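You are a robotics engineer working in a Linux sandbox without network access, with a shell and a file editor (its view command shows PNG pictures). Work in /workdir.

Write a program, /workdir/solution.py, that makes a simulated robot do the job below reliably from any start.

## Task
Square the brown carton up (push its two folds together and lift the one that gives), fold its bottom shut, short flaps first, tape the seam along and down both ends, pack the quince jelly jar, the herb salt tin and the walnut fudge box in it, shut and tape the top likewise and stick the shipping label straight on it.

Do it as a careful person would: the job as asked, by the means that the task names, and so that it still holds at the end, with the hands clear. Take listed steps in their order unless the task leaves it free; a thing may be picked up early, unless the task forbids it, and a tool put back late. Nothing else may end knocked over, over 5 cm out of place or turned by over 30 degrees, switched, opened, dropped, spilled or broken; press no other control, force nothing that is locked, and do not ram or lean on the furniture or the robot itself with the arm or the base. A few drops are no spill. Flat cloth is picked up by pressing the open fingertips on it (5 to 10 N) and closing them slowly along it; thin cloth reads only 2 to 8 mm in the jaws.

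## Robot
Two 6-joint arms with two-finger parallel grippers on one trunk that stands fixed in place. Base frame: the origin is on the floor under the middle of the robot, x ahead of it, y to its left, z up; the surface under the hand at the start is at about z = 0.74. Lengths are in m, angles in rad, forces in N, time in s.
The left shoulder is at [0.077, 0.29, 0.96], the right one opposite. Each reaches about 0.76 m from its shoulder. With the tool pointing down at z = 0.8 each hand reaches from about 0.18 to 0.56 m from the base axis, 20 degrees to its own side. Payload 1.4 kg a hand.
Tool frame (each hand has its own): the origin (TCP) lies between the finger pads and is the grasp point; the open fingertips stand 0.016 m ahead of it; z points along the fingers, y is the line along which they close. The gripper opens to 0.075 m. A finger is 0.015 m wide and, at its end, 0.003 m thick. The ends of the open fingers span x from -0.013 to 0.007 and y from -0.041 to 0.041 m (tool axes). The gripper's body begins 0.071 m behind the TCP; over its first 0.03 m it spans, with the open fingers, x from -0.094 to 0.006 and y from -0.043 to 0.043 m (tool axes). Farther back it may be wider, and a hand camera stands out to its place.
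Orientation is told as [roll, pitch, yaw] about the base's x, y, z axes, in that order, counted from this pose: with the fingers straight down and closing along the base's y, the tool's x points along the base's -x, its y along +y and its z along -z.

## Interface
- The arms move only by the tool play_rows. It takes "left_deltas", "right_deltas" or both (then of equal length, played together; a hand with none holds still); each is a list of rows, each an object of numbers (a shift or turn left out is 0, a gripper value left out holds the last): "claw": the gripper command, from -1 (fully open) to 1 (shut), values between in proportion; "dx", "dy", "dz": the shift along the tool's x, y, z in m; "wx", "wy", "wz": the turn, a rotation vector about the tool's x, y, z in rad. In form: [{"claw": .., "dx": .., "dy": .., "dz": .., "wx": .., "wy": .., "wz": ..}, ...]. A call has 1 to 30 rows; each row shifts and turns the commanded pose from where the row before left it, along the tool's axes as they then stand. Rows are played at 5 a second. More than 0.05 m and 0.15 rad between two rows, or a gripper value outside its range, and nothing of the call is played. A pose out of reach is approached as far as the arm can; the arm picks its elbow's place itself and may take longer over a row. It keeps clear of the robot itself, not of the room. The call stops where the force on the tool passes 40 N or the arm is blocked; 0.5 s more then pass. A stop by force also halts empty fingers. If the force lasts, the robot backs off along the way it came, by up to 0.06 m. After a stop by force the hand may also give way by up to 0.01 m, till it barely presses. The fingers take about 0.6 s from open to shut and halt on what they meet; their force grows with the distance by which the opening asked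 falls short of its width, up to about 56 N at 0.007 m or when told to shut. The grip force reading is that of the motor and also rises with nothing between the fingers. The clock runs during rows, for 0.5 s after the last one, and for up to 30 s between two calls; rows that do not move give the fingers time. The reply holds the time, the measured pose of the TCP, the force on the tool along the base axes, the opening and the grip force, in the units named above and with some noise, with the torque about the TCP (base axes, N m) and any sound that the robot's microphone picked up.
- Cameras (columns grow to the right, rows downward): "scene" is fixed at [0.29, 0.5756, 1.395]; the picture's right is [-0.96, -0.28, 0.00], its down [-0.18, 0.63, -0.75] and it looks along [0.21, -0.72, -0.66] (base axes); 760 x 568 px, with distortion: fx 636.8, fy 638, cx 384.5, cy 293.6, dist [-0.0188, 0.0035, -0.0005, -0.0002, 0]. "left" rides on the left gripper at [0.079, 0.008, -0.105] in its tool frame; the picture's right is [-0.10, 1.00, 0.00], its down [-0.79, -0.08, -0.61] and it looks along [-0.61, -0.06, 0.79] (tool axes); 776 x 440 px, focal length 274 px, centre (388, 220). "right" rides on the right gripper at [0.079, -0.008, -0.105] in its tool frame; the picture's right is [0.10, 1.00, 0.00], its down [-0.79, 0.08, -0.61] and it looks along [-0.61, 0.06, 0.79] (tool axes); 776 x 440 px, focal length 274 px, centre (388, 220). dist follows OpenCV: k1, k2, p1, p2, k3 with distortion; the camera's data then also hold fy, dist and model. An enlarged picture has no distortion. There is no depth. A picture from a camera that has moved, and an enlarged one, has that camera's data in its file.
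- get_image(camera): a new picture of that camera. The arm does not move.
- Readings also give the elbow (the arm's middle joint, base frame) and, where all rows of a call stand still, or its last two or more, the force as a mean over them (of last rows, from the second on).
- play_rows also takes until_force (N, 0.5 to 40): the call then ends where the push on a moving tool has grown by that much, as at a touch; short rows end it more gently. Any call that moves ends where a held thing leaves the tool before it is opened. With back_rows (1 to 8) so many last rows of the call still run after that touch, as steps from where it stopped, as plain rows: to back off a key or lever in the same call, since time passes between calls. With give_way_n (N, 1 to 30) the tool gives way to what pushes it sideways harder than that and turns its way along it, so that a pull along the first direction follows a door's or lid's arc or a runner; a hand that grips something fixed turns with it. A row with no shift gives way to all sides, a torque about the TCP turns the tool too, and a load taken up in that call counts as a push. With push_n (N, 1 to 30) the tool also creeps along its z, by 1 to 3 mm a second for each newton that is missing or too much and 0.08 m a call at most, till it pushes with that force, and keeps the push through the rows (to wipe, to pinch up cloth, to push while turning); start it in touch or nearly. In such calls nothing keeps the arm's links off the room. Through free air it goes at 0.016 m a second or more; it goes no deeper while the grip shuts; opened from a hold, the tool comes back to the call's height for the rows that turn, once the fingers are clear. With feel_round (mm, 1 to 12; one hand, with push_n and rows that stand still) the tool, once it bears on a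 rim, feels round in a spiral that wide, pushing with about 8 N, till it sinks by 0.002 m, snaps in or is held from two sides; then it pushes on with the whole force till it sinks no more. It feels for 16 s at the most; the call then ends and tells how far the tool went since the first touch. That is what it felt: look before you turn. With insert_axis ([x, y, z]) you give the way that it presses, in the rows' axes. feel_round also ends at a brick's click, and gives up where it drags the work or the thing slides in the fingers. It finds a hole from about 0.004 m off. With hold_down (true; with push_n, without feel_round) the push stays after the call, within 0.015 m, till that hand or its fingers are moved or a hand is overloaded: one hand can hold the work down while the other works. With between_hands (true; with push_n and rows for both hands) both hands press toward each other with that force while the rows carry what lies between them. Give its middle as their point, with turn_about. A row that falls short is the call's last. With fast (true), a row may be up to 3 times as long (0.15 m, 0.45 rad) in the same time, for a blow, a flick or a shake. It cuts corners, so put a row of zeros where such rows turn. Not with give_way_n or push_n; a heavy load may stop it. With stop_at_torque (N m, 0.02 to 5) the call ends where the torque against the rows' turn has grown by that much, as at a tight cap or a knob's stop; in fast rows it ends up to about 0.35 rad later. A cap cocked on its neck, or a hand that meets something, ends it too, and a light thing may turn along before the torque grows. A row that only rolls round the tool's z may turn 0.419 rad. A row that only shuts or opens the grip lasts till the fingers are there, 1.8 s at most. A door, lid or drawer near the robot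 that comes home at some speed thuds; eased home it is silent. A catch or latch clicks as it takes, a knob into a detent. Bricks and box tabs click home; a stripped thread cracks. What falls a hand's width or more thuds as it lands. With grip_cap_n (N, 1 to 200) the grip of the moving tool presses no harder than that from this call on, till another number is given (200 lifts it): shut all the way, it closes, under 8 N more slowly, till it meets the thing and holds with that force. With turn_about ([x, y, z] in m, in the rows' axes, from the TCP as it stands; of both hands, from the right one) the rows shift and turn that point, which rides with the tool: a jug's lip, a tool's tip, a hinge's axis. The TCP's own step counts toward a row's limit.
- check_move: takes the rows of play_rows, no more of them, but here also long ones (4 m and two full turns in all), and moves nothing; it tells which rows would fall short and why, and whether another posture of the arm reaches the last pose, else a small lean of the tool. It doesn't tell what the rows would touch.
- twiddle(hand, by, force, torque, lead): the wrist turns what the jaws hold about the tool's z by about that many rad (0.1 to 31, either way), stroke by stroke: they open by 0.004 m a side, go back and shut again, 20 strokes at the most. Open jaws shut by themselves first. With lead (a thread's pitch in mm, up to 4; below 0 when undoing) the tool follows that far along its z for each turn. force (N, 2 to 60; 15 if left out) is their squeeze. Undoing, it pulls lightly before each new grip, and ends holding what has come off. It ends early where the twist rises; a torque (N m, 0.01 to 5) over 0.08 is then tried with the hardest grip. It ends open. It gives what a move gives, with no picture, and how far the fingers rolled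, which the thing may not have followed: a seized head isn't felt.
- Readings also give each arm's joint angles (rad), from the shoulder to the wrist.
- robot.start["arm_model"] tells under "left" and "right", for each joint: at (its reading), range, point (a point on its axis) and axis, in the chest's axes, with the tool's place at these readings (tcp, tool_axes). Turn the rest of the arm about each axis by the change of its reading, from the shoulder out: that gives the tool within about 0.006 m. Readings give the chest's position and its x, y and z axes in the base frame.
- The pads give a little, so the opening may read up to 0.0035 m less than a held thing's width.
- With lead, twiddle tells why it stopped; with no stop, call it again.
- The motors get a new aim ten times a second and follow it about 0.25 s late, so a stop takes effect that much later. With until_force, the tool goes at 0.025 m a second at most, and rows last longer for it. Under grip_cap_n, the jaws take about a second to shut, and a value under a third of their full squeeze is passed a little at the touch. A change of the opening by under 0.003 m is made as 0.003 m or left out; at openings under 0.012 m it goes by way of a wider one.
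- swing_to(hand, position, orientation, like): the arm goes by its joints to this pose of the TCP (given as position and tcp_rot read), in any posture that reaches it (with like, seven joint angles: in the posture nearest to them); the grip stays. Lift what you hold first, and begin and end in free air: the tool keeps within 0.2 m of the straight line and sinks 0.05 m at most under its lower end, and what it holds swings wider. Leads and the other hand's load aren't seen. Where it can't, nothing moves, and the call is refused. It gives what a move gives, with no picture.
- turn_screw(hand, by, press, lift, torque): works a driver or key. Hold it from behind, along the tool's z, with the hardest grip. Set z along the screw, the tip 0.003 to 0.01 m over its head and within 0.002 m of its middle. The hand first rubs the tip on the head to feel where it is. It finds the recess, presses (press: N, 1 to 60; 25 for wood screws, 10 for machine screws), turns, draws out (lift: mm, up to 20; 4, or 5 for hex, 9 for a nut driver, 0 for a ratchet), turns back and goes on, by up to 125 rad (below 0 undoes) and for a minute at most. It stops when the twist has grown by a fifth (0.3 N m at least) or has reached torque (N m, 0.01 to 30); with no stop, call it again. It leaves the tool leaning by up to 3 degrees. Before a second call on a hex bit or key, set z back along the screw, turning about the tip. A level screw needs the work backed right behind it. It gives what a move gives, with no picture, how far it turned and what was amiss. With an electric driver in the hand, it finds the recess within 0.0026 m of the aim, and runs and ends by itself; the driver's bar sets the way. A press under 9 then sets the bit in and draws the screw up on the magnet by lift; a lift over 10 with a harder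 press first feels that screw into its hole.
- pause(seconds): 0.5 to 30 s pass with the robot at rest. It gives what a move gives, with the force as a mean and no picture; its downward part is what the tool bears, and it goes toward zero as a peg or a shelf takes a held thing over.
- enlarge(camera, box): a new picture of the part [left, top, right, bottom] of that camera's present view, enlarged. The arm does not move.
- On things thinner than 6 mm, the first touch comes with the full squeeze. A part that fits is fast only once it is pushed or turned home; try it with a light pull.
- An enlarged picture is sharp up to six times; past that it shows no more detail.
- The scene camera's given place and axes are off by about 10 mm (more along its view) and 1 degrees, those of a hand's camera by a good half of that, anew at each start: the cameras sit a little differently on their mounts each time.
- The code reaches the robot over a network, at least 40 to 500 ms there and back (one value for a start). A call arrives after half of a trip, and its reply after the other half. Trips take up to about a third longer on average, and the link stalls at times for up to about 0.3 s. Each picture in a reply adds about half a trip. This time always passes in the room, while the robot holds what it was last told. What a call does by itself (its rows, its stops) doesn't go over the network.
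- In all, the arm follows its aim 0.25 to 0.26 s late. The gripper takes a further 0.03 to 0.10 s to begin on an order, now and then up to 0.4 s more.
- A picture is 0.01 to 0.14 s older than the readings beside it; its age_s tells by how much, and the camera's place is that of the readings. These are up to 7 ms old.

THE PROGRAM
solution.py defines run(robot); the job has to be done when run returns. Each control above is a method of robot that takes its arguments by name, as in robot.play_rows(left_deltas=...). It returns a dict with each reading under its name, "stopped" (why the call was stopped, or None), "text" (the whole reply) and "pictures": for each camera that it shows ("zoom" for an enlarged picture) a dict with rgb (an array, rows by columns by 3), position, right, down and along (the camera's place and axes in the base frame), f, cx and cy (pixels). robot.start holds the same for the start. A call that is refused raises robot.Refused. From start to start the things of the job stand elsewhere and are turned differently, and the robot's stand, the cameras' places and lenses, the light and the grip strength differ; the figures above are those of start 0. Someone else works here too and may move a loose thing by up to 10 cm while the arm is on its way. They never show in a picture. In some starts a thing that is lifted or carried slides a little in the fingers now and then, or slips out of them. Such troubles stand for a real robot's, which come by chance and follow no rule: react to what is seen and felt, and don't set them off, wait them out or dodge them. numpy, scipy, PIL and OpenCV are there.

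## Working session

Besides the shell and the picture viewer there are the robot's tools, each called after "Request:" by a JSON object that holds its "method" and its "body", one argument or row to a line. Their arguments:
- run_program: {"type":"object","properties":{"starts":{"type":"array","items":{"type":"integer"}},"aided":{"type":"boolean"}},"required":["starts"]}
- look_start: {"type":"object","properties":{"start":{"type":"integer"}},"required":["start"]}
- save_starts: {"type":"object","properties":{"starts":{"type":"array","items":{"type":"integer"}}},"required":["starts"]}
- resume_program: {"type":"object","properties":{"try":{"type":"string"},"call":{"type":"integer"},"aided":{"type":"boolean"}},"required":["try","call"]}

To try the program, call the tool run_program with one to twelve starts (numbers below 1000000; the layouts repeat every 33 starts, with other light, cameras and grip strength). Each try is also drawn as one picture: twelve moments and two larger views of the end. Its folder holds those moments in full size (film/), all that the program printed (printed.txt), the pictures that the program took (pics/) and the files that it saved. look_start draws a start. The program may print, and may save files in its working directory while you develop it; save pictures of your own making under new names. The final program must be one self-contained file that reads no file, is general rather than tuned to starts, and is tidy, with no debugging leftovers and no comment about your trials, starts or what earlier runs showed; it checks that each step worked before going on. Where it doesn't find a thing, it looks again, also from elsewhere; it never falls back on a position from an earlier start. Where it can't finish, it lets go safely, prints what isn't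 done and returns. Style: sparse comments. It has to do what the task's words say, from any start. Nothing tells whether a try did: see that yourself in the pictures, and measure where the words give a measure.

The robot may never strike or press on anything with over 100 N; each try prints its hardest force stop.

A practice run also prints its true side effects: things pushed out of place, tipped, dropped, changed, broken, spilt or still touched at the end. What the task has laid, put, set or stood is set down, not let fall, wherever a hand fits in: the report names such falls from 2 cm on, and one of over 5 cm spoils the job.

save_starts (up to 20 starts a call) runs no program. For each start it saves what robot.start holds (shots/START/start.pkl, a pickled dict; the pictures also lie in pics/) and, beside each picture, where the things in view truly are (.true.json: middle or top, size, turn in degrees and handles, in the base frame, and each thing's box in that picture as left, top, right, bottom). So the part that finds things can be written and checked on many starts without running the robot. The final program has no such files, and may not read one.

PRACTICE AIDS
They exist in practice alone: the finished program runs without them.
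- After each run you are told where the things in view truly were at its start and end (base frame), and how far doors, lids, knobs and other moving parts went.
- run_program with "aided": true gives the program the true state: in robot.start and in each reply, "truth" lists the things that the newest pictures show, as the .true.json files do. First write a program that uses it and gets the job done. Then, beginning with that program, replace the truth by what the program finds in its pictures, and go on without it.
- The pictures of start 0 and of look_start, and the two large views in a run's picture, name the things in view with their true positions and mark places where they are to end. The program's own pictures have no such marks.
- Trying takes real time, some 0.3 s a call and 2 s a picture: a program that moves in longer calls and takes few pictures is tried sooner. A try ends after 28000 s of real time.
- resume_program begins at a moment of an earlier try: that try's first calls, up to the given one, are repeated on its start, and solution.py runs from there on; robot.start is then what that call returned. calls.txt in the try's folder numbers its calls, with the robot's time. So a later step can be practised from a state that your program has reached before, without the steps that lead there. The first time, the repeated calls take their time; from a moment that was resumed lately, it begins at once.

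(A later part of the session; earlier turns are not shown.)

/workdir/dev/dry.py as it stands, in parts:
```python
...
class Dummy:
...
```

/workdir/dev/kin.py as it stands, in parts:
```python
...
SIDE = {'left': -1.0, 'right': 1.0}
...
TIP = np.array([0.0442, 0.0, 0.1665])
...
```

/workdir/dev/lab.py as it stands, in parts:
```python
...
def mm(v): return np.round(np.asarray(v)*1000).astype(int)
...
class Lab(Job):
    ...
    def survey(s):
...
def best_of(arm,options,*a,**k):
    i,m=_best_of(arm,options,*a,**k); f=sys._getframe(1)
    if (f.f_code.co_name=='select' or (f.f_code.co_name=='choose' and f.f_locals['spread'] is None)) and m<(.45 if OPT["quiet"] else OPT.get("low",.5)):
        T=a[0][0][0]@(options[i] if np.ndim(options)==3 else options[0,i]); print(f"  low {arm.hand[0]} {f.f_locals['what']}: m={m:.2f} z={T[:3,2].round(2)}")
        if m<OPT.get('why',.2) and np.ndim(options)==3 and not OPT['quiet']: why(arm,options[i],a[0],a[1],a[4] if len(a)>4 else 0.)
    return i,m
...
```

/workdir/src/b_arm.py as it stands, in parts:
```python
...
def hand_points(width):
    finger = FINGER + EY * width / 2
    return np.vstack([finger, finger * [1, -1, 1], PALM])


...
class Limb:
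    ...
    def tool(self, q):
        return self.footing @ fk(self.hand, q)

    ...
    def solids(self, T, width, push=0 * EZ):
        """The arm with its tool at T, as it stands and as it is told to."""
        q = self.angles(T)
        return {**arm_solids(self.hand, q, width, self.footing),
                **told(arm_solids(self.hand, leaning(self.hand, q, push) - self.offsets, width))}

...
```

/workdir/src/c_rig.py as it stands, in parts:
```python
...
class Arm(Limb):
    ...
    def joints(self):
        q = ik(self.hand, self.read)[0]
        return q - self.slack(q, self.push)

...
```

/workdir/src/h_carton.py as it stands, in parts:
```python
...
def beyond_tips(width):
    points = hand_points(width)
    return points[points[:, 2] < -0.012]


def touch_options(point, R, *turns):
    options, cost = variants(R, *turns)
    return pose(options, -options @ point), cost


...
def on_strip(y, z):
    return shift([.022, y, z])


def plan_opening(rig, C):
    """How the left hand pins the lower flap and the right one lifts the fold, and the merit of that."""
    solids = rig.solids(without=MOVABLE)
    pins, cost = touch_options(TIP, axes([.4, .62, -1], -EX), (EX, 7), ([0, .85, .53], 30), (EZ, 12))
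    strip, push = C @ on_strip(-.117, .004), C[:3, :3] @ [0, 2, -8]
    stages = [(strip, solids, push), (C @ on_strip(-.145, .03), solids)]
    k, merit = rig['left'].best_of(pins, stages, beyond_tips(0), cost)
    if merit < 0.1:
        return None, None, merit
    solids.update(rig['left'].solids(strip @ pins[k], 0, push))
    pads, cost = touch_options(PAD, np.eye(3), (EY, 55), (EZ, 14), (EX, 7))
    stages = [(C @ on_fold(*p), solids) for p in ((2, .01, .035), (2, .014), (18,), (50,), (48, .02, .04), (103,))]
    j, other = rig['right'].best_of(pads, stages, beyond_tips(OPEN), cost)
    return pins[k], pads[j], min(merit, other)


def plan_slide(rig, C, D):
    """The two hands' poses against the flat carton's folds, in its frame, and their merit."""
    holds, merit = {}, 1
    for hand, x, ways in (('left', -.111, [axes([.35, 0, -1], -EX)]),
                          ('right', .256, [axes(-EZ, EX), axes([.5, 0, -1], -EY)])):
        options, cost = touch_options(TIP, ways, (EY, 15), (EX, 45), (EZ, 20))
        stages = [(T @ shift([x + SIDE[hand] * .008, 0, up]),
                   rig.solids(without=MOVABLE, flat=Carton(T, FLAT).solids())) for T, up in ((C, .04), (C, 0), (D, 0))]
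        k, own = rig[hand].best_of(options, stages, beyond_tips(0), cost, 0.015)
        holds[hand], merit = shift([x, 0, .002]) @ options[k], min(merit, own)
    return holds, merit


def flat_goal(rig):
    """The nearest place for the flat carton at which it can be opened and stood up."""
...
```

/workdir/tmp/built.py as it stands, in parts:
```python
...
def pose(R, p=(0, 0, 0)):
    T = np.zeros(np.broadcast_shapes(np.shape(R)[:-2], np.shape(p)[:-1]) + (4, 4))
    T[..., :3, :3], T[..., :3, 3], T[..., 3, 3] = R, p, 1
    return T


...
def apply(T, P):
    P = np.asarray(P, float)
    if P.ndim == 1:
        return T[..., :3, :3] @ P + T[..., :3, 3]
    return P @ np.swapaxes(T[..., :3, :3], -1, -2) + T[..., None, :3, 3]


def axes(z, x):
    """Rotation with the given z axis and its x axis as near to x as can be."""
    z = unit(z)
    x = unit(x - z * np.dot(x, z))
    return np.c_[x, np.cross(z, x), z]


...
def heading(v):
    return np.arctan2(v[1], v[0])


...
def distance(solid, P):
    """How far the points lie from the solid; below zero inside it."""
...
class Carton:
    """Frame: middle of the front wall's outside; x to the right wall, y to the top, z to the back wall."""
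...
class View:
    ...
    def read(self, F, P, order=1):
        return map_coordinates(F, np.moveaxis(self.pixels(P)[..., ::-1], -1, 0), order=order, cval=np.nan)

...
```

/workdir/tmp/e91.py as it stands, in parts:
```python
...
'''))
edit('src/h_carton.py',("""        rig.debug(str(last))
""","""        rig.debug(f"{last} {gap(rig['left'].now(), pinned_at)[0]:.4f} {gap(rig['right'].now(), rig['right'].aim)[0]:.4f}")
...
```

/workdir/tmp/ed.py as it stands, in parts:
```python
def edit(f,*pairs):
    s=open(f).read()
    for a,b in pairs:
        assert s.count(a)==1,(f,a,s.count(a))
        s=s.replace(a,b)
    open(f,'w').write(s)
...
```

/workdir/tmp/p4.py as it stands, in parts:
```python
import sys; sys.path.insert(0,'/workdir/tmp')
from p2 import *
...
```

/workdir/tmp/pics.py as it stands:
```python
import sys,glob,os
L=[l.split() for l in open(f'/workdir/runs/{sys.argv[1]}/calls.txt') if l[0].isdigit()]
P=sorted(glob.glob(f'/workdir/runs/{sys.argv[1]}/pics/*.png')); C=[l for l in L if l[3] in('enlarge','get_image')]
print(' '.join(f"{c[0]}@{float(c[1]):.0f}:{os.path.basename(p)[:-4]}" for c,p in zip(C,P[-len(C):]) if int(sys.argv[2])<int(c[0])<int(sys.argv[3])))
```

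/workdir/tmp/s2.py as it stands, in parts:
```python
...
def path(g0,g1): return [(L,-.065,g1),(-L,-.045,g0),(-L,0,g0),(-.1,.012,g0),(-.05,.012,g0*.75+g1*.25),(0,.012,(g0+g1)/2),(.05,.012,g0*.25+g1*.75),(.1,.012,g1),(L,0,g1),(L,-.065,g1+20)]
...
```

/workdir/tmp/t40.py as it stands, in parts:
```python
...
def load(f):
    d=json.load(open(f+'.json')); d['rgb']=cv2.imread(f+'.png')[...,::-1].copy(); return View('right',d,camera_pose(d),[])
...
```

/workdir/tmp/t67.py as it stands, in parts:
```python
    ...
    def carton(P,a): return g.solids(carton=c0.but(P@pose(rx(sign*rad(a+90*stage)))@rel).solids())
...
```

```bash
cd /workdir; cp -r src tmp/src_bak12; cat tmp/ed.py; cat tmp/dry.sh; cat > tmp/e90.py <<'EOF'
import sys; sys.path.insert(0,'/workdir/tmp')
from ed import *
edit('src/h_carton.py',
("""    stages = [(strip, solids, push), (C @ on_strip(-.145, .03), solids)]
    k, merit = rig['left'].best_of(pins, stages, beyond_tips(0), cost)
""","""    passing = {f'flap {angle}': Carton(C, rad(angle)).solids()[str(BACK)] for angle in range(20, 75, 5)}
    stages = [(strip, {**solids, **passing}, push), (C @ on_strip(-.145, .03), solids)]
    k, merit = rig['left'].best_of(pins, stages, beyond_tips(0), cost)
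"""),
("""    for hand, x, ways in (('left', -.111, [axes([.35, 0, -1], -EX)]),
                          ('right', .256, [axes(-EZ, EX), axes([.5, 0, -1], -EY)])):
        options, cost = touch_options(TIP, ways, (EY, 15), (EX, 45), (EZ, 20))
""","""    for hand, x in (('left', -.111), ('right', .256)):
        options, cost = touch_options(TIP, axes([-SIDE[hand] * .25, 0, -1], -EY), (EY, 10), (EX, 45), (EZ, 20))
"""))
EOF
python tmp/e90.py; cat > tmp/p5.py <<'EOF'
import sys,os; os.environ['DRY']='1'; sys.path.insert(0,'/workdir/dev')
from dry import Dummy
from lab import *
import lab
for n in map(int,sys.argv[1:]):
    g=Lab(Dummy(n)); g.survey(); C=g.carton.frame; t=time.time()
    try: D=flat_goal(g)
    except Failed as e: print(n,e); continue
    pin,pad,m=plan_opening(g,D); s=f"{n} C {mm(C[:2,3])} {deg(heading(C[:3,0])):.0f} move {mm((D-C)[:2,3])} {deg(heading(D[:3,0])-heading(C[:3,0])):.0f} open {m:.2f} pin z {pin[:3,2].round(2)} x {pin[:3,0].round(2)}"
    d=min(distance(Carton(D,rad(a)).solids()[str(BACK)],apply(D@on_strip(-.121,.004)@pin,beyond_tips(0))).min() for a in range(20,75,2)); s+=f' gap {d*1000:.0f}'
    if sum(gap(C,D))>.001:
        H,m=plan_slide(g,C,D); s+=f" slide {m:.2f} {H['left'][:3,2].round(2)} {H['right'][:3,2].round(2)}"
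    print(s,f'{time.time()-t:.0f}s',flush=True)
EOF
(python tmp/p5.py $(seq 0 2 32) > tmp/o1.txt 2>&1 &) ; python tmp/p5.py $(seq 1 2 32) > tmp/o2.txt 2>&1; sleep 15; sort -n tmp/o1.txt tmp/o2.txt
```

```text
def edit(f,*pairs):
    s=open(f).read()
    for a,b in pairs:
        assert s.count(a)==1,(f,a,s.count(a))
        s=s.replace(a,b)
    open(f,'w').write(s)
def cut(f,a,b,new):
    """replace from the start of a up to the start of b (b=None: end)"""
    s=open(f).read(); assert s.count(a)==1,(f,a,s.count(a)); i=s.index(a); j=len(s) if b is None else s.index(b,i+1)
    open(f,'w').write(s[:i]+new+s[j:])
#!/bin/bash
# dry.sh "range(11)" [layouts...]
cd /workdir; export SKIP="low l square,low r fold,low l bend,gun[ 360 -660]30,low r take the gun"; SEED=${SEED:-1} timeout 560 python tmp/dall.py "$@" 2>&1 | cut -c1-220
0 C [514 -99] -78 move [0 0] 0 open 1.00 pin z [ 0.6   0.52 -0.61] x [-0.8   0.35 -0.49] gap 17 0s
1 C [445 -71] -110 move [0 0] 0 open 1.00 pin z [ 0.65  0.45 -0.61] x [-0.76  0.43 -0.49] gap 16 0s
2 C [ 441 -183] -95 move [0 0] 0 open 0.63 pin z [ 0.76  0.33 -0.56] x [-0.64  0.54 -0.55] gap 15 0s
3 C [ 445 -167] -90 move [0 0] 0 open 0.37 pin z [ 0.68  0.39 -0.62] x [-0.73  0.36 -0.58] gap 6 0s
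4 C [ 491 -227] -78 move [-13   1] -10 open 1.00 pin z [ 0.6   0.52 -0.61] x [-0.8   0.35 -0.49] gap 17 slide 0.99 [ 0.08  0.72 -0.69] [-0.19  0.45 -0.87] 1s
5 C [ 521 -193] -63 move [23  7] -20 open 1.00 pin z [ 0.6   0.52 -0.61] x [-0.8   0.35 -0.49] gap 17 slide 0.79 [ 0.33  0.41 -0.85] [-0.01  0.64 -0.77] 5s
6 C [522 -22] -118 move [0 0] 0 open 1.00 pin z [ 0.6   0.52 -0.61] x [-0.8   0.35 -0.49] gap 17 0s
7 C [ 436 -164] -112 move [0 0] 0 open 1.00 pin z [ 0.65  0.45 -0.61] x [-0.76  0.43 -0.49] gap 16 0s
8 C [474   5] -108 move [0 0] 0 open 1.00 pin z [ 0.6   0.52 -0.61] x [-0.8   0.35 -0.49] gap 17 0s
9 C [ 469 -104] -73 move [0 0] 0 open 0.99 pin z [ 0.69  0.38 -0.61] x [-0.71  0.51 -0.49] gap 16 0s
10 C [ 390 -141] -98 move [37 -3] -10 open 0.78 pin z [ 0.76  0.33 -0.56] x [-0.64  0.54 -0.55] gap 15 slide 1.00 [ 0.24  0.22 -0.95] [-0.24  0.   -0.97] 1s
11 C [ 408 -154] -63 move [61 35] -10 open 0.99 pin z [ 0.69  0.38 -0.61] x [-0.71  0.51 -0.49] gap 16 slide 1.00 [ 0.24  0.11 -0.96] [-0.16  0.22 -0.96] 3s
12 C [ 474 -157] -88 move [0 0] 0 open 1.00 pin z [ 0.6   0.52 -0.61] x [-0.8   0.35 -0.49] gap 17 0s
13 C [ 440 -147] -117 move [0 0] 0 open 1.00 pin z [ 0.6   0.52 -0.61] x [-0.8   0.35 -0.49] gap 17 0s
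14 C [438 -75] -79 move [25  0] 0 open 0.84 pin z [ 0.69  0.38 -0.61] x [-0.71  0.51 -0.49] gap 16 slide 1.00 [ 0.24  0.11 -0.96] [-0.24  0.11 -0.96] 0s
15 C [ 488 -129] -116 move [0 0] 0 open 1.00 pin z [ 0.6   0.52 -0.61] x [-0.8   0.35 -0.49] gap 17 0s
16 C [ 504 -198] -99 move [0 0] 0 open 1.00 pin z [ 0.6   0.52 -0.61] x [-0.8   0.35 -0.49] gap 17 0s
17 C [ 475 -179] -75 move [ 0 30] 0 open 1.00 pin z [ 0.65  0.45 -0.61] x [-0.76  0.43 -0.49] gap 16 slide 1.00 [ 0.22  0.24 -0.95] [-0.2   0.35 -0.92] 1s
18 C [ 413 -213] -83 move [37  0] -10 open 0.95 pin z [ 0.69  0.38 -0.61] x [-0.71  0.51 -0.49] gap 16 slide 1.00 [ 0.24  0.32 -0.92] [-0.24  0.   -0.97] 1s
19 C [467 -61] -87 move [0 0] 0 open 0.99 pin z [ 0.69  0.38 -0.61] x [-0.71  0.51 -0.49] gap 16 0s
20 C [427 -97] -85 move [50  0] 0 open 1.00 pin z [ 0.6   0.52 -0.61] x [-0.8   0.35 -0.49] gap 17 slide 0.97 [ 0.24  0.   -0.97] [-0.24  0.   -0.97] 1s
21 C [419 -21] -63 move [0 0] 0 open 0.42 pin z [ 0.08  0.62 -0.78] x [-0.99  0.14  0.01] gap 9 0s
22 C [ 478 -128] -61 move [11  5] -10 open 1.00 pin z [ 0.6   0.52 -0.61] x [-0.8   0.35 -0.49] gap 17 slide 1.00 [ 0.24  0.   -0.97] [-0.16  0.53 -0.84] 2s
23 C [ 543 -111] -108 move [0 0] 0 open 1.00 pin z [ 0.6   0.52 -0.61] x [-0.8   0.35 -0.49] gap 17 0s
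24 the flat carton lies out of reach
25 C [446 -51] -60 move [ 11 -25] -10 open 0.72 pin z [ 0.32  0.59 -0.74] x [-0.95  0.2  -0.25] gap 11 slide 1.00 [ 0.24  0.   -0.97] [-0.12  0.34 -0.93] 4s
26 C [454 -63] -114 move [0 0] 0 open 1.00 pin z [ 0.6   0.52 -0.61] x [-0.8   0.35 -0.49] gap 17 0s
27 C [496 -17] -90 move [0 0] 0 open 1.00 pin z [ 0.6   0.52 -0.61] x [-0.8   0.35 -0.49] gap 17 0s
28 C [ 502 -115] -70 move [12  3] -10 open 1.00 pin z [ 0.6   0.52 -0.61] x [-0.8   0.35 -0.49] gap 17 slide 0.99 [ 0.08  0.72 -0.69] [-0.19  0.45 -0.87] 1s
29 C [ 485 -181] -96 move [0 0] 0 open 1.00 pin z [ 0.6   0.52 -0.61] x [-0.8   0.35 -0.49] gap 17 0s
30 C [ 446 -157] -74 move [25 30] 0 open 1.00 pin z [ 0.65  0.45 -0.61] x [-0.76  0.43 -0.49] gap 16 slide 1.00 [ 0.24  0.   -0.97] [-0.22  0.24 -0.95] 1s
31 C [ 505 -193] -108 move [0 0] 0 open 1.00 pin z [ 0.6   0.52 -0.61] x [-0.8   0.35 -0.49] gap 17 0s
32 C [ 522 -169] -85 move [0 0] 0 open 1.00 pin z [ 0.6   0.52 -0.61] x [-0.8   0.35 -0.49] gap 17 0s
```

```bash
cd /workdir; cat > tmp/t53.py <<'EOF'
import sys,os,glob,re; sys.path.insert(0,'/workdir/dev')
from lab import *
import __main__, lab
__main__.__dict__.update({k:v for k,v in lab.__dict__.items() if not k.startswith('__')})
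def gapof(T,C=np.eye(4)): return min(distance(Carton(C,rad(a)).solids()[str(BACK)],apply(T,beyond_tips(0))).min() for a in range(20,75,2))*1000
R=axes([.4,.62,-1],-EX); print('default',gapof(on_strip(-.123,.004)@pose(R,-R@TIP)))
for d in sorted(glob.glob('/workdir/runs/08[79]_*')):
    out=[]
    with open(d+'/joints.pkl','rb') as fh:
        while True:
            try: out.append(pickle.load(fh))
            except EOFError: break
    g=Lab.__new__(Lab); g.__dict__.update(pickle.load(open(d+'/mark_s1.pkl','rb')))
    L=open(d+'/log.txt').read().split('\n'); fit=None; k=0
    for l in L:
        m=re.match(r'\[(\d+) \d+s\] (\S+)',l)
        if not m: continue
        n=int(m[1])
        if m[2]=='open_up?': fit=n; segs=[]
        if m[2]=='(touch)': r=[r for r in out if r['hand']=='left' and r['n']<=n][-1]; T=g['left'].tool(r['at']); C=pickle.load(open(f'{d}/fit_{fit:03}.pkl','rb'))[-1].frame
        if re.match(r'\((18|36|58|103)',m[2]): segs.append(re.search(r'wall=([\d.]+)',l)[1])
        if m[2]=='open_up' and k<3:
            k+=1; X=inv(C)@T; print(d[-12:],n,'z',X[:3,2].round(2),'x',X[:3,0].round(2),'gap',round(gapof(X)),segs,re.search(r'wall=([\d.]+)',l)[1])
EOF
python tmp/t53.py
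```

```text
default 4.058005896823845
/087_start41 124 z [ 0.35  0.5  -0.8 ] x [-0.94  0.2  -0.28] gap -1 ['16.4', '32.9', '54.1', '100.3'] 42.3
/087_start43 120 z [-0.06  0.42 -0.9 ] x [-0.97 -0.23 -0.04] gap -2 ['2.0', '2.1'] 2.0
/087_start43 149 z [ 0.34  0.39 -0.85] x [-0.94  0.15 -0.31] gap -1 ['16.4', '32.9', '39.8'] 13.9
/087_start43 182 z [ 0.34  0.5  -0.8 ] x [-0.94  0.19 -0.29] gap 0 ['24.9', '38.6', '54.5', '103.2'] 45.2
/087_start52 87 z [ 0.33  0.5  -0.8 ] x [-0.94  0.17 -0.28] gap 3 ['16.8', '33.0', '53.5', '102.2'] 44.7
/087_start53 187 z [ 0.34  0.39 -0.86] x [-0.94  0.14 -0.31] gap -1 ['16.5', '32.0', '39.6'] 13.5
/087_start53 215 z [ 0.24  0.5  -0.83] x [-0.97  0.13 -0.2 ] gap 1 ['40.0', '53.4', '100.3'] 42.3
/087_start56 112 z [ 0.33  0.5  -0.8 ] x [-0.94  0.18 -0.28] gap 1 ['18.0', '33.4', '53.4', '101.8'] 43.2
/087_start59 101 z [ 0.33  0.51 -0.8 ] x [-0.94  0.17 -0.28] gap 1 ['16.8', '32.1', '52.4', '100.6'] 43.1
/087_start60 99 z [ 0.33  0.5  -0.8 ] x [-0.94  0.18 -0.28] gap 1 ['16.2', '33.8', '53.7', '102.4'] 43.7
/087_start61 135 z [ 0.42  0.49 -0.76] x [-0.91  0.22 -0.36] gap 6 ['16.1', '30.7', '50.8', '99.0'] 42.3
/087_start62 90 z [ 0.34  0.5  -0.8 ] x [-0.94  0.17 -0.29] gap 6 ['16.0', '32.6', '53.3', '101.5'] 42.6
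/087_start63 89 z [ 0.47  0.43 -0.77] x [-0.88  0.32 -0.36] gap 9 ['21.7', '36.9', '54.1', '103.6'] 46.7
/087_start64 113 z [ 0.34  0.5  -0.8 ] x [-0.94  0.18 -0.28] gap 2 ['16.3', '32.2', '51.9', '100.2'] 42.2
/087_start65 105 z [ 0.43  0.48 -0.76] x [-0.9   0.23 -0.37] gap 6 ['15.3', '30.7', '53.6', '101.3'] 42.8
089_start101 107 z [ 0.34  0.39 -0.85] x [-0.94  0.14 -0.31] gap -1 ['16.5', '31.7', '39.2'] 13.6
089_start101 135 z [ 0.33  0.5  -0.8 ] x [-0.94  0.17 -0.28] gap 1 ['42.3', '55.4', '102.2'] 44.1
089_start108 83 z [ 0.33  0.5  -0.8 ] x [-0.94  0.18 -0.28] gap 6 ['16.1', '31.8'] 10.4
089_start108 132 z [ 0.32  0.5  -0.81] x [-0.95  0.17 -0.27] gap 4 ['24.9', '38.2', '56.6', '105.0'] 46.9
089_start109 118 z [ 0.73  0.14 -0.67] x [-0.64  0.48 -0.6 ] gap -2 ['2.0'] 2.0
089_start109 173 z [ 0.52  0.45 -0.73] x [-0.85  0.28 -0.44] gap 6 ['17.5', '34.1', '53.6', '101.5'] 43.7
089_start110 124 z [ 0.4   0.32 -0.86] x [-0.89  0.34 -0.29] gap -1 ['14.8', '31.3', '39.9'] 14.4
089_start110 167 z [ 0.31  0.35 -0.89] x [-0.93  0.29 -0.21] gap -1 ['24.2', '38.3', '40.6'] 16.1
089_start110 193 z [ 0.4   0.31 -0.86] x [-0.89  0.34 -0.3 ] gap -2 ['39.7', '39.1'] 16.3
089_start112 88 z [ 0.33  0.51 -0.8 ] x [-0.94  0.18 -0.28] gap 3 ['14.7', '30.5', '50.7', '98.6'] 40.9
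089_start113 100 z [ 0.12  0.52 -0.85] x [-0.99  0.07 -0.1 ] gap 4 ['16.5', '32.9', '51.4', '101.2'] 42.9
089_start114 117 z [ 0.33  0.5  -0.8 ] x [-0.94  0.18 -0.28] gap 7 ['2.0', '2.0', '2.0', '2.0'] 2.0
089_start114 158 z [ 0.33  0.5  -0.8 ] x [-0.94  0.17 -0.28] gap 6 ['2.0', '2.0', '2.0', '2.0'] 2.0
089_start114 199 z [ 0.33  0.5  -0.8 ] x [-0.94  0.17 -0.28] gap 6 ['2.0', '2.0', '2.0', '2.0'] 2.0
089_start115 95 z [ 0.34  0.5  -0.8 ] x [-0.94  0.19 -0.29] gap 5 ['2.0'] 2.0
089_start115 138 z [ 0.34  0.5  -0.8 ] x [-0.94  0.18 -0.29] gap 4 ['2.0'] 2.0
089_start115 166 z [ 0.34  0.5  -0.8 ] x [-0.94  0.18 -0.29] gap 5 ['2.0'] 2.0
089_start116 116 z [ 0.43  0.48 -0.77] x [-0.9   0.22 -0.37] gap 7 ['15.7', '31.7', '52.1', '102.2'] 45.0
089_start118 87 z [ 0.33  0.5  -0.8 ] x [-0.94  0.17 -0.29] gap 4 ['15.0', '32.4', '53.2', '102.1'] 45.1
089_start119 90 z [ 0.34  0.39 -0.86] x [-0.94  0.14 -0.31] gap -2 ['16.8', '31.9', '39.1'] 13.9
089_start119 120 z [ 0.34  0.39 -0.86] x [-0.94  0.14 -0.31] gap -2 ['22.9', '37.7', '37.8'] 14.9
089_start119 147 z [ 0.34  0.39 -0.86] x [-0.94  0.14 -0.3 ] gap -2 ['40.0', '38.4'] 15.8
```

```bash
cd /workdir; for s in 114 115; do sed -n '/MARK s1/,/MARK stood/p' runs/089_start$s/log.txt | grep -v "eased\|unpinned\|MARK\|(36\|(58\|(103" | cut -c1-170 | head -48; echo; done
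```

```text
[58 132s] pick_up box at [404  80] moved [-1  0] err [0.4 0.1] -0.2 tilt 0 1
[67 147s] put_down box at [367 161] moved [-3  1] err [1.7 0.8] -0.7 tilt 0 1
[69 150s] pick_up jar at [503  50] moved [0 0] err [0.9 0.2] 0.0 tilt 0 1
[81 170s] put_down jar at [544 243] moved [-6  3] err [1.8 1.7] 0.0 tilt 0 1
[85 175s] open_up? [ 453 -196  746] yaw=-116 up=-0.00 wall=2.0  | err=[-0.9 -0.2 -0.2] rot=[-0.1  0.  -0.2] wall+0.0  slr:0.78/1.0 
[90 181s] (pin -0.1240 -0.0029) [ 456 -200  746] yaw=-116 up=0.00 wall=2.0  l:[  24 -124   11] e=[4 4 7] r:[255 -78  38] e=[ 1  0 -2]
[95 187s] (pin -0.1260 0.0073) [ 456 -200  746] yaw=-116 up=0.00 wall=2.0  l:[  20 -130    2] e=[ 0  1 -2] r:[255 -78  38] e=[ 1  0 -2]
[100 194s] (touch) [ 461 -191  747] yaw=-117 up=0.00 wall=2.0  l:[  35 -132    2] e=[ 1  0 -2] r:[251 -75   9] e=[-8 -1  6]
[102 196s] (18 0.0001 0.0138) [ 465 -180  766] yaw=-119 up=-0.00 wall=2.0  l:[  48 -130  -15] e=[ 1  0 -2] r:[253 -75   9] e=[-11  -8   6]
[117 214s] open_up [ 470 -173  746] yaw=-119 up=-0.00 wall=2.0  | err=[-0.5 -0.3 -0.6] rot=[-0.1  0.   0.1] wall-0.3  slr:0.77/1.4 
[121 221s] open_up? [ 470 -173  746] yaw=-119 up=-0.00 wall=2.0  | err=[ 0.4  0.  -0.8] rot=[-0.1  0.  -0.2] wall-0.5  slr:0.89/1.4 
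[126 228s] (pin -0.1240 -0.0052) [ 473 -178  746] yaw=-119 up=0.00 wall=2.0  l:[  22 -122   12] e=[3 7 8] r:[256 -77  38] e=[ 1 -1 -2]
[131 234s] (pin -0.1276 0.0096) [ 473 -178  746] yaw=-119 up=0.00 wall=2.0  l:[  18 -131    2] e=[-1  2 -2] r:[256 -77  37] e=[ 1 -1 -2]
[136 239s] (pin -0.1260 0.0081) [ 473 -178  746] yaw=-119 up=0.00 wall=2.0  l:[  19 -130    2] e=[ 0  1 -2] r:[257 -78  37] e=[ 2 -1 -2]
[141 246s] (touch) [ 473 -178  746] yaw=-119 up=0.00 wall=2.0  l:[  21 -131    2] e=[ 1  0 -1] r:[260 -78  11] e=[14 -1  7]
[143 249s] (18 0.0002 0.0085) [ 479 -169  746] yaw=-121 up=-0.00 wall=2.0  l:[  35 -133    2] e=[ 1  0 -2] r:[240 -75  48] e=[-9 -2  3]
[158 267s] open_up [ 479 -169  746] yaw=-121 up=-0.00 wall=2.0  | err=[-1.3  0.1 -1.3] rot=[-0.1  0.  -0.1] wall-0.8  slr:0.77/1.4 
[162 274s] open_up? [ 479 -169  746] yaw=-121 up=-0.00 wall=2.0  | err=[ 0.5 -0.  -0.8] rot=[-0.1  0.  -0.2] wall-0.4  slr:0.93/1.4 
[167 280s] (pin -0.1240 -0.0052) [ 482 -175  746] yaw=-122 up=-0.00 wall=2.0  l:[  23 -121   12] e=[3 8 8] r:[256 -76  37] e=[ 1  0 -1]
[172 286s] (pin -0.1276 0.0098) [ 482 -175  746] yaw=-122 up=-0.00 wall=2.0  l:[  20 -131    2] e=[-1  2 -2] r:[256 -76  36] e=[ 1 -1 -2]
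[177 292s] (pin -0.1260 0.0081) [ 482 -175  746] yaw=-122 up=-0.00 wall=2.0  l:[  19 -129    1] e=[-1  3 -2] r:[256 -76  36] e=[ 1 -1 -2]
[182 299s] (touch) [ 482 -175  746] yaw=-122 up=-0.00 wall=2.0  l:[  20 -130    2] e=[ 0  2 -2] r:[259 -75  11] e=[13 -1  8]
[184 302s] (18 0.0002 0.0100) [ 490 -166  746] yaw=-123 up=-0.00 wall=2.0  l:[  35 -133    2] e=[ 0  2 -2] r:[241 -73  48] e=[-10   0   4]
[199 319s] open_up [ 490 -166  746] yaw=-123 up=-0.00 wall=2.0  | err=[-0.9 -0.6 -1.1] rot=[-0.1  0.   0.3] wall-0.7  slr:0.75/1.4 
[203 326s] open_up? [ 490 -166  746] yaw=-123 up=-0.00 wall=2.0  | err=[ 0.1 -0.3 -1.1] rot=[-0.1  0.  -0.1] wall-0.7  slr:0.91/1.4 
[208 332s] (pin -0.1240 -0.0059) [ 495 -172  746] yaw=-124 up=0.00 wall=2.0  l:[  23 -121   11] e=[3 9 8] r:[257 -75  38] e=[ 1  2 -1]
[213 338s] (pin -0.1281 0.0109) [ 495 -172  746] yaw=-124 up=0.00 wall=2.0  l:[  21 -132    2] e=[ 0  2 -2] r:[257 -75  37] e=[ 1  1 -1]
[218 344s] (pin -0.1260 0.0078) [ 495 -172  746] yaw=-124 up=0.00 wall=2.0  l:[  20 -129    1] e=[-1  3 -2] r:[257 -76  37] e=[ 1  1 -1]
[223 351s] (touch) [ 495 -172  746] yaw=-124 up=0.00 wall=2.0  l:[  21 -130    2] e=[ 0  3 -2] r:[258 -79  10] e=[12 -2  7]
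[225 354s] (18 0.0001 0.0117) [ 504 -163  746] yaw=-125 up=0.00 wall=2.0  l:[  36 -133    2] e=[ 0  3 -2] r:[241 -75  50] e=[-11   1   5]
[240 372s] open_up [ 504 -163  746] yaw=-125 up=0.00 wall=2.0  | err=[-0.9 -0.  -1. ] rot=[-0.1  0.   0.3] wall-0.6  slr:0.74/1.4 
[244 379s] open_up? [ 504 -163  746] yaw=-125 up=0.00 wall=2.0  | err=[ 0.1 -0.1 -1.2] rot=[-0.1  0.  -0.1] wall-0.8  slr:0.90/1.4 
[249 385s] (pin -0.1240 -0.0036) [ 508 -168  746] yaw=-126 up=-0.00 wall=2.0  l:[  25 -123   11] e=[3 8 7] r:[256 -75  38] e=[-1  1 -1]
[254 391s] (pin -0.1266 0.0103) [ 508 -168  746] yaw=-126 up=-0.00 wall=2.0  l:[  25 -132    2] e=[ 3  2 -2] r:[256 -75  37] e=[-1  1 -1]
[259 398s] (touch) [ 508 -168  746] yaw=-126 up=-0.00 wall=2.0  l:[  26 -132    2] e=[ 4  1 -2] r:[260 -78  11] e=[12 -2  7]
[261 401s] (18 0.0002 0.0133) [ 516 -160  746] yaw=-127 up=0.00 wall=2.0  l:[  41 -135    2] e=[ 4  1 -2] r:[240 -72  51] e=[-12   3   7]
[276 419s] open_up [ 516 -160  746] yaw=-127 up=0.00 wall=2.0  | err=[-1.  -0.2 -0.8] rot=[-0.1  0.   0.4] wall-0.4 rb-6 slr:0.78/1.3 
[280 426s] open_up? [ 516 -160  746] yaw=-127 up=0.00 wall=2.0  | err=[ 0.  -0.  -1.1] rot=[-0.   0.1 -0. ] wall-0.7  slr:0.88/1.3 
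[285 432s] (pin -0.1240 -0.0079) [ 519 -163  746] yaw=-127 up=-0.00 wall=2.0  l:[  24 -119   12] e=[ 2 10  8] r:[256 -73  39] e=[-1  1  0]
[290 438s] (pin -0.1295 0.0024) [ 515 -160  746] yaw=-128 up=-0.00 wall=2.0  l:[  25 -124    4] e=[2 5 1] r:[258 -67  38] e=[0 0 0]
[295 444s] (pin -0.1279 0.0011) [ 515 -161  746] yaw=-128 up=-0.00 wall=2.0  l:[  24 -124    5] e=[1 4 1] r:[257 -68  38] e=[ 0  0 -1]
[300 451s] (touch) [ 515 -161  746] yaw=-128 up=0.00 wall=2.0  l:[  24 -124    5] e=[2 4 1] r:[260 -71  11] e=[12 -2  7]
[302 454s] (18 0.0042 0.0033) [ 523 -154  765] yaw=-127 up=-0.00 wall=16.8  l:[  26 -124    5] e=[-2  6  1] r:[244 -71  43] e=[-1  3 -1]
[317 472s] open_up [ 535 -141  789] yaw=-126 up=0.00 wall=38.4  | err=[-0.6 -0.8 -0.4] rot=[0.  0.  0.3] wall-0.1 rb-6 fb-8 slr:0.66/1.7 
[321 480s] stand_up? [ 535 -141  789] yaw=-126 up=0.00 wall=38.4  | err=[ 0.4 -1.4 -0. ] rot=[0.  0.  0.1] wall+0.2 fb-9 slr:0.76/1.4 
  TEXT 323 stopped in row 4 (right hand): the held thing left the tool; the commanded pose is now the measured one
[328 495s] (stood) [ 434 -155  872] yaw=136 up=-1.00 wall=47.7  l:[ 451 -160  163] e=[1 1 1] r:[12 56 35] e=[-1 -1  3]
[330 498s] (let go) [ 432 -153  866] yaw=135 up=-1.00 wall=47.4  l:[ 438 -148  195] e=[1 1 1] r:[ 5 58 39] e=[ 0 -1  2]

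[58 125s] pick_up jar at [446  20] moved [0 1] err [1.5 1.1] 0.0 tilt 0 1
[67 141s] put_down jar at [505 160] moved [-5  0] err [2.2 2.8] -0.0 tilt 0 1
[71 145s] open_up? [ 491 -271  746] yaw=-98 up=0.00 wall=2.0  | err=[-1.2  1.5 -0.2] rot=[-0.1  0.  -0.5] wall+0.0  slr:0.88/1.2 
[76 151s] (pin -0.1240 -0.0004) [ 492 -272  746] yaw=-98 up=-0.00 wall=2.0  l:[  25 -128    4] e=[ 6 -2  0] r:[253 -75  41] e=[-2  0  1]
[84 160s] (touch) [ 493 -275  747] yaw=-100 up=-0.00 wall=2.0  l:[  25 -126    5] e=[5 3 4] r:[246 -69  21] e=[ 1  4 11]
[86 162s] (18 0.0075 0.0243) [ 494 -277  746] yaw=-102 up=0.00 wall=2.0  l:[  25 -127    5] e=[2 6 1] r:[218 -86  49] e=[-19 -19   6]
[95 173s] open_up [ 495 -277  746] yaw=-102 up=0.00 wall=2.0  | err=[-1.1  2.  -0.7] rot=[-0.1  0.  -0.4] wall-0.3  slr:0.65/2.0 
[99 181s] slide_flat? [ 495 -277  746] yaw=-102 up=0.00 wall=2.0  | err=[-1.5  1.6 -0.7] rot=[-0.1  0.  -0.1] wall-0.4  slr:0.90/1.8 
[103 186s] (squeezed) [ 497 -273  746] yaw=-102 up=0.00 wall=2.0  l:[-116   -5    1] e=[-9 -2 -2] r:[266  -4  10] e=[ 6 -1  2]
[105 188s] (slid) [ 476 -275  746] yaw=-102 up=-0.00 wall=2.0  l:[-117   -4    0] e=[-8  1  1] r:[262  -6  13] e=[4 3 2]
[110 191s] slide_flat [ 474 -279  746] yaw=-102 up=0.00 wall=2.0  | err=[-1.   1.3 -0.8] rot=[-0.1  0.  -0.1] wall-0.6  slr:0.92/1.8 
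[114 196s] open_up? [ 474 -279  746] yaw=-102 up=0.00 wall=2.0  | err=[-0.9  1.8 -2.4] rot=[-0.1  0.  -0.3] wall-1.7  slr:0.78/1.6 
[119 202s] (pin -0.1240 -0.0019) [ 474 -279  746] yaw=-102 up=0.00 wall=2.0  l:[  25 -126    4] e=[ 6 -1  0] r:[254 -74  38] e=[-1  0 -1]
[127 211s] (touch) [ 475 -279  746] yaw=-102 up=0.00 wall=2.0  l:[  25 -124    5] e=[5 1 2] r:[238 -72  26] e=[-8  3 23]
[129 214s] (18 0.0011 0.0221) [ 475 -279  746] yaw=-102 up=0.00 wall=2.0  l:[  25 -124    5] e=[5 2 2] r:[218 -92  49] e=[-18 -16   5]
[138 224s] open_up [ 476 -280  746] yaw=-102 up=0.00 wall=2.0  | err=[-0.8  1.1 -0.3] rot=[-0.1  0.  -0.2] wall-0.1  slr:0.67/1.9 
[142 231s] open_up? [ 476 -280  746] yaw=-102 up=0.00 wall=2.0  | err=[-0.4  1.3 -2.1] rot=[-0.1  0.  -0.1] wall-1.5 fb-6 slr:0.82/1.7 
[147 237s] (pin -0.1240 -0.0014) [ 476 -280  746] yaw=-102 up=0.00 wall=2.0  l:[  24 -127    4] e=[ 4 -2  0] r:[259 -77  37] e=[ 3 -3 -3]
[155 246s] (touch) [ 477 -281  747] yaw=-103 up=-0.00 wall=2.0  l:[  24 -125    5] e=[3 2 3] r:[243 -70  20] e=[-4  2 13]
[157 249s] (18 0.0049 0.0232) [ 478 -283  746] yaw=-105 up=0.00 wall=2.0  l:[  24 -125    5] e=[1 4 1] r:[217 -85  51] e=[-20 -16   6]
[166 259s] open_up [ 478 -285  746] yaw=-105 up=0.00 wall=2.0  | err=[-1.4  1.1 -0.2] rot=[-0.1  0.  -0.3] wall+0.0  slr:0.70/1.9 
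[170 266s] open_up? [ 478 -285  746] yaw=-105 up=-0.00 wall=2.0  | err=[-1.5  1.8 -2.1] rot=[-0.1  0.  -0.4] wall-1.5  slr:0.81/1.8 
[175 272s] (pin -0.1240 -0.0024) [ 479 -285  746] yaw=-105 up=0.00 wall=2.0  l:[  24 -126    4] e=[5 0 0] r:[256 -77  40] e=[ 1 -2  0]
[180 277s] (pin -0.1257 -0.0016) [ 478 -285  746] yaw=-105 up=-0.00 wall=2.0  l:[  25 -127    4] e=[5 1 0] r:[256 -77  40] e=[ 1 -2  0]
[188 287s] (touch) [ 480 -287  747] yaw=-107 up=-0.00 wall=2.0  l:[  25 -125    5] e=[4 6 4] r:[251 -74  20] e=[ 5 -1 10]
[190 289s] (18 0.0090 0.0235) [ 484 -283  746] yaw=-108 up=0.00 wall=2.0  l:[  26 -125    6] e=[-2  9  2] r:[224 -88  52] e=[-21 -15   8]
[199 300s] open_up [ 484 -285  746] yaw=-108 up=0.00 wall=2.0  | err=[-1.7  1.2 -0. ] rot=[-0.1  0.  -0.6] wall+0.2  slr:0.67/2.0 
[203 307s] open_up? [ 484 -285  746] yaw=-108 up=-0.00 wall=2.0  | err=[-1.9  1.  -2.4] rot=[-0.1  0.  -0.3] wall-1.7  slr:0.78/1.6 
[208 313s] (pin -0.1240 -0.0056) [ 487 -287  746] yaw=-108 up=0.00 wall=2.0  l:[  27 -126   10] e=[8 3 7] r:[253 -80  39] e=[ 0  0 -1]
[213 318s] (pin -0.1280 0.0058) [ 487 -287  746] yaw=-108 up=0.00 wall=2.0  l:[  21 -133    1] e=[ 2  0 -3] r:[253 -80  39] e=[-1  0 -1]
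[218 323s] (pin -0.1260 0.0019) [ 487 -287  746] yaw=-108 up=0.00 wall=2.0  l:[  22 -131    3] e=[ 3  0 -1] r:[252 -80  40] e=[-1 -1 -1]
[223 330s] (touch) [ 487 -287  746] yaw=-108 up=-0.00 wall=2.0  l:[  21 -128    4] e=[2 3 0] r:[251 -76   9] e=[4 3 4]
[225 332s] (18 0.0043 0.0019) [ 492 -280  768] yaw=-108 up=0.01 wall=18.4  l:[  22 -129    5] e=[-1  5  1] r:[240 -80  43] e=[-1  1 -1]
[240 349s] open_up [ 502 -262  794] yaw=-107 up=0.00 wall=43.7  | err=[ 0.9  5.4 -0.9] rot=[-0.   0.1 -0.2] wall-0.7  slr:0.58/1.8 
[244 358s] stand_up? [ 502 -262  794] yaw=-107 up=0.00 wall=43.7  | err=[ 0.7  4.2 -1.9] rot=[-0.   0.  -0.6] wall-1.8  slr:0.66/1.7 
[250 372s] (stood) [ 425 -149  874] yaw=136 up=-1.00 wall=51.4  l:[ 443 -168  145] e=[ 1  1 -2] r:[-28  59  33] e=[ 1  1 -1]
[252 375s] (let go) [ 419 -139  866] yaw=139 up=-1.00 wall=51.1  l:[ 408 -176  192] e=[ 1  0 -2] r:[-42  68  36] e=[ 1  0 -1]
[256 376s] stand_up [ 419 -139  866] yaw=139 up=-1.00 wall=51.1  | err=[0.4 1.  0.1] rot=[-0.  0. -1.] wall-0.8  slr:0.68/2.1 
```

```bash
cd /workdir; cat > tmp/t54.py <<'EOF'
import sys,os,glob,re; sys.path.insert(0,'/workdir/dev')
from lab import *
import __main__, lab
__main__.__dict__.update({k:v for k,v in lab.__dict__.items() if not k.startswith('__')})
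for d in sys.argv[1:]:
    out=[]
    with open(d+'/joints.pkl','rb') as fh:
        while True:
            try: out.append(pickle.load(fh))
            except EOFError: break
    g=Lab.__new__(Lab); g.__dict__.update(pickle.load(open(d+'/mark_s1.pkl','rb')))
    L=open(d+'/log.txt').read().split('\n'); k=0
    for l in L:
        m=re.match(r'\[(\d+) \d+s\] (\S+)',l)
        if not m: continue
        n=int(m[1])
        if m[2]=='open_up?': fit=n; c=pickle.load(open(f'{d}/fit_{fit:03}.pkl','rb'))[-1]; C=c.frame; t=''
        if m[2]=='(touch)' and c.angle<.06:
            R=[r for r in out if r['hand']=='right' and r['n']<=n][-2:]
            for r in R:
                X=inv(C)@g['right'].tool(r['at']); A=inv(C)@g['right'].tool(r['aim']); P=apply(X,hand_points(OPEN)); i=np.argmin(P[:,2])
                t+=f" pad {mm(apply(X,PAD))} aim {mm(apply(A,PAD))} low {mm(P[i,2])}"
            t+=f" z {A[:3,2].round(2)} y {A[:3,1].round(2)} q {R[0]['aim'].round(1)}"
        if m[2]=='(18' and t: print(d[-8:],n,t,'->',re.search(r'wall=([\d.]+)',l)[1])
EOF
python tmp/t54.py runs/087_* runs/089_*; grep -h "(pin -0.1240" runs/08[79]_*/log.txt | awk '{print $5}' | tr -d ')' | sort -n | tr '\n' ' '
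```

```text
start101 94  pad [262 -69  10] aim [260 -70   5] low 4 pad [254 -68   9] aim [248 -70   5] low 3 z [-0.65  0.13 -0.75] y [-0.76 -0.13  0.64] q [-0.6  0.8  1.8  0.9  0.9 -0.7] -> 16.5
start108 72  pad [261 -70  11] aim [260 -71   5] low 4 pad [253 -71  10] aim [248 -71   5] low 3 z [-0.66  0.39 -0.64] y [-0.74 -0.25  0.62] q [-0.4  1.1  1.3  1.   0.7 -0.9] -> 16.1
start109 109  pad [264 -73   9] aim [262 -73   5] low 4 pad [249 -71   9] aim [250 -72   5] low 3 z [-0.64  0.   -0.77] y [-0.77  0.    0.64] q [-0.6  0.6  2.2  0.6  0.9 -0.4] -> 2.0
start109 155  pad [264 -69  10] aim [261 -73   5] low 4 pad [251 -68  10] aim [249 -73   5] low 3 z [-0.64 -0.13 -0.76] y [-0.77  0.    0.64] q [-0.5  0.7  2.2  0.6  0.9 -0.3] -> 17.5
start110 111  pad [263 -69  13] aim [261 -70   5] low 6 pad [252 -69  11] aim [249 -71   5] low 4 z [-0.58  0.39 -0.72] y [-0.81 -0.24  0.53] q [-0.4  1.   1.4  1.   0.8 -1. ] -> 14.8
start112 73  pad [263 -68   9] aim [260 -72   5] low 3 pad [255 -67   9] aim [248 -72   5] low 2 z [-0.51 -0.39 -0.76] y [-0.74 -0.24  0.62] q [-0.4  0.7  2.1  0.8  1.  -0.5] -> 14.7
start113 85  pad [260 -71   9] aim [260 -72   5] low 3 pad [250 -71   9] aim [248 -72   5] low 2 z [-0.65  0.14 -0.75] y [-0.76 -0.12  0.64] q [-0.3  0.9  1.6  0.9  0.9 -0.7] -> 16.5
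start114 102  pad [262 -73  11] aim [261 -73   5] low 5 pad [241 -74  10] aim [249 -73   5] low 5 z [-0.64  0.   -0.77] y [-0.77  0.    0.64] q [-0.5  0.6  2.2  0.3  0.9 -0. ] -> 2.0
start114 143  pad [262 -74  11] aim [260 -72   4] low 5 pad [262 -74  11] aim [248 -72   4] low 5 z [-0.64  0.   -0.77] y [-0.77  0.    0.64] q [-0.4  0.5  2.3  0.2  0.9  0.2] -> 2.0
start114 184  pad [261 -73  11] aim [260 -72   3] low 5 pad [261 -73  11] aim [248 -72   3] low 5 z [-0.64  0.   -0.77] y [-0.77  0.    0.64] q [-0.3  0.5  2.3  0.1  0.9  0.3] -> 2.0
start114 225  pad [261 -74  11] aim [261 -72   3] low 5 pad [260 -74  10] aim [249 -72   3] low 4 z [-0.64  0.   -0.77] y [-0.77  0.    0.64] q [-0.3  0.5  2.4  0.   0.9  0.4] -> 2.0
start114 261  pad [262 -74  11] aim [260 -72   4] low 5 pad [261 -74  11] aim [248 -72   4] low 5 z [-0.64  0.   -0.77] y [-0.77  0.    0.64] q [-0.3  0.5  2.4 -0.   0.9  0.5] -> 2.0
start114 302  pad [262 -74  11] aim [261 -72   4] low 5 pad [260 -74  11] aim [249 -72   4] low 5 z [-0.64  0.   -0.77] y [-0.77  0.    0.64] q [-0.2  0.5  2.3 -0.1  0.9  0.5] -> 16.8
start115 86  pad [259 -65  31] aim [259 -75   5] low 24 pad [248 -71  16] aim [247 -75   5] low 10 z [-0.63  0.14 -0.76] y [-0.77  0.01  0.64] q [-0.6  0.9  1.6  0.9  0.9 -0.5] -> 2.0
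start115 129  pad [247 -73  30] aim [259 -74   4] low 24 pad [239 -71  26] aim [247 -74   4] low 20 z [-0.64  0.14 -0.76] y [-0.77  0.    0.64] q [-0.6  0.8  1.7  0.8  0.9 -0.4] -> 2.0
start115 157  pad [251 -73  24] aim [259 -73   5] low 18 pad [244 -71  18] aim [247 -73   5] low 12 z [-0.64  0.14 -0.76] y [-0.77  0.    0.64] q [-0.6  0.8  1.7  0.8  0.9 -0.4] -> 2.0
start115 190  pad [256 -76  22] aim [259 -75   5] low 16 pad [252 -76  15] aim [247 -75   5] low 9 z [-0.64  0.   -0.77] y [-0.77  0.01  0.64] q [-0.6  0.9  1.6  0.9  0.9 -0.4] -> 2.0
start115 225  pad [260 -72  10] aim [260 -75   5] low 5 pad [252 -72   9] aim [248 -75   5] low 4 z [-0.64  0.   -0.77] y [-0.77  0.    0.64] q [-0.6  0.9  1.7  0.9  0.9 -0.4] -> 18.4
start116 101  pad [264 -71  11] aim [261 -71   5] low 4 pad [254 -71  10] aim [249 -71   5] low 3 z [-0.58  0.38 -0.72] y [-0.81 -0.25  0.53] q [-0.4  1.   1.4  1.   0.8 -1. ] -> 15.7
start118 72  pad [263 -70   9] aim [261 -70   5] low 3 pad [251 -69   8] aim [249 -70   5] low 3 z [-0.64 -0.01 -0.77] y [-0.77 -0.01  0.64] q [-0.3  0.9  1.6  0.9  0.9 -0.4] -> 15.0
start119 77  pad [263 -73  10] aim [260 -72   5] low 3 pad [251 -73   9] aim [248 -72   5] low 2 z [-0.65  0.13 -0.75] y [-0.76 -0.12  0.64] q [-0.4  0.8  1.8  0.8  0.9 -0.6] -> 16.8
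-0.0137 -0.0079 -0.0064 -0.0059 -0.0056 -0.0052 -0.0052 -0.0036 -0.0036 -0.0034 -0.0029 -0.0024 -0.0019 -0.0014 -0.0014 -0.0011 -0.0009 -0.0004 -0.0001 0.0004 0.0004 0.0006 0.0006 0.0009 0.0014 0.0016 0.0016 0.0019 0.0019 0.0021 0.0026 0.0039 0.0046 0.0058 0.0069 0.0083 0.0093 
```

```bash
cd /workdir; head -8 runs/089_start115/log.txt | cut -c1-200; python tmp/pics.py 089_start115 60 90; grep -n "def stage_gun" -B32 -A34 src/k_tape.py
```

```text
  cal 0.51 0.23 [-0.5  1.6 -0.9 -2.8 -2.1 -3.9] [  3   2   3   0 -12] [-0.4  0.4  0.3 -1.2 -1.7  0.7] [ -3  -2   5  -3 -11] flat [ 501 -199] -99.0 off [-3 -1] 0.4
  found box [1 1] jar [2 1] tin [3 2] gun [-3  1] label [2 1] table [ 240 -856] -1.0 1.26 5
MARK s0 call 45
  low r take the gun: m=0.32 z=[ 0.17  0.02 -0.98]
[47 106s] pick_up gun at [ 545 -559] moved [ 6 -4] err [ 2.6 -2.4] -0.6 tilt 0 1
[56 120s] put_down gun at [ 298 -519] moved [-2  1] err [0.1 1.3] -0.0 tilt 0 1
MARK s1 call 56
[58 125s] pick_up jar at [446  20] moved [0 1] err [1.5 1.1] 0.0 tilt 0 1
67@141:084_left 69@145:087_zoom 70@145:088_left 71@146:089_right 75@151:093_left 76@151:094_scene 84@160:103_scene 86@162:105_scene 88@165:107_scene
18-
19-def gun_at(along, up, rise):
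20-    """The gun's frame in the lid's."""
21-    R = ry(-rad(rise)) @ np.array([[-1.0, 0, 0], [0, 0, 1], [0, 1, 0]])
22-    return pose(R, np.array([along, 0, up]) / 1000) @ shift(-ROLLER)
23-
24-
25-def backhand_merit(rig, G):
26-    return rig['right'].best_of(BACKHAND[None], over(rig, 'gun', G), hand_points(.055), room=0.02)[1]
27-
28-
29-def reach_gun(rig):
30-    """Where the tape gun cannot be gripped as it lies, a fingertip swings its handle round toward the arm."""
31-    arm, hub = rig['right'], shift([.037, .0075, 0])
32-    for _ in range(6):
33-        G = rig.places['gun']
34-        askew = wrap(heading(G[:3, 3] - base_of('right')) - heading(G[:3, 0]))
35-        if askew < 1 and arm.best_of(FOREHANDS, over(rig, 'gun', G), hand_points(.055))[1] > 0.2:
36-            return G
37-        guns = G @ hub @ pose(rz(np.sign(askew) * rad([-12, 0, 18, 36]))) @ inv(hub)
38-        tips = guns @ shift([-.075, np.sign(askew) * .012 - .017, .026])
39-        stages = [(T, rig.solids(gun=solids_of('gun', gun))) for T, gun in zip(tips[1:], guns[1:])]
40-        stages += [(raised(tips[0], up), rig.solids()) for up in (0, .05)]
41-        path = tips @ arm.choose('swing the tape gun round', stages, lambda R: 0.4 * np.arccos(-R[:, 2, 2]))
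42-        rig.travel(right=raised(path[0], 0.05), jaws={'right': 0})
43-        rig.move(right=path, step=0.012)
44-        rig.note('gun', guns[-1])
45-        rig.move(right=[between(path[-1], path[-2], 0.5), raised(path[-2], 0.06)], step=0.02)
46-        rig.see('gun', 'right', closely=True)
47-    raise Failed('the tape gun lies out of reach')
48-
49-
50:def stage_gun(rig):
51-    """Lays the tape gun aside, turned so that the right hand can take it as it has to for taping."""
52-    G, points = reach_gun(rig), points_of('gun')
53-    x, y, yaw = grid(np.arange(.3, .53, .02), np.arange(-.74, -.5, .02), rad(np.arange(0, 61, 10)))
54-    spots = pose(rz(yaw), np.c_[x, y, 0 * x + TABLE])
55-    P = apply(spots, points[::2])
56-    busy = rings(SPOT[False], .2, [TABLE])
57-    if rig.carton.angle == FLAT:
58-        busy = np.vstack([busy, apply(flat_goal(rig), [[.3, -.1, 0], [.3, 0, 0], [.26, .12, 0]])])
59-    away = np.linalg.norm(P[:, :, None, :2] - busy[:, :2], axis=3).min((1, 2))
60-    cost = 8 * np.maximum(0, 0.1 - away) + np.hypot(x - .37, y + .66)
61-    cost += 99 * ((rig.on_table(apply(spots, [.03, 0, 0])) < 0.05) | (rig.room(P, ['gun']).min(1) < 0.02))
62-    best = (-9, None, None)
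63-    for k in np.argsort(cost)[:150]:
64-        if 1 - cost[k] > best[0] and (merit := backhand_merit(rig, spots[k])) > 0.3:
65-            stages = over(rig, 'gun', spots[k]) + over(rig, 'gun', G)
66-            j, other = rig['right'].best_of(FOREHANDS, stages, hand_points(.055))
67-            best = max(best, (min(merit, other) - cost[k], spots[k], j), key=lambda plan: plan[0])
68-    need(best[0] > -1, 'there is no room for the tape gun')
69-    pick_up(rig, 'right', 'gun', FOREHANDS, 0.1 * np.abs(np.arange(len(FOREHANDS)) - best[2]))
70-    if rig.home is None:
71-        rig.home = rig.places['gun']
72-    put_down(rig, 'right', best[1])
73-
74-
75-def return_gun(rig):
76-    reach_gun(rig)
77-    stages = over(rig, 'gun', rig.home)
78-    merits = [rig['right'].best_of(H[None], stages, hand_points(.055))[1] for H in FOREHANDS]
79-    pick_up(rig, 'right', 'gun', FOREHANDS, -np.array(merits))
80-    put_down(rig, 'right', rig.home)
81-
82-
83-def gun_sweep(rig, lid, H, legs, margin=0.0):
84-    """The right arm and the gun as solids at each leg, as they stand and, with a margin, as they are told to."""
```

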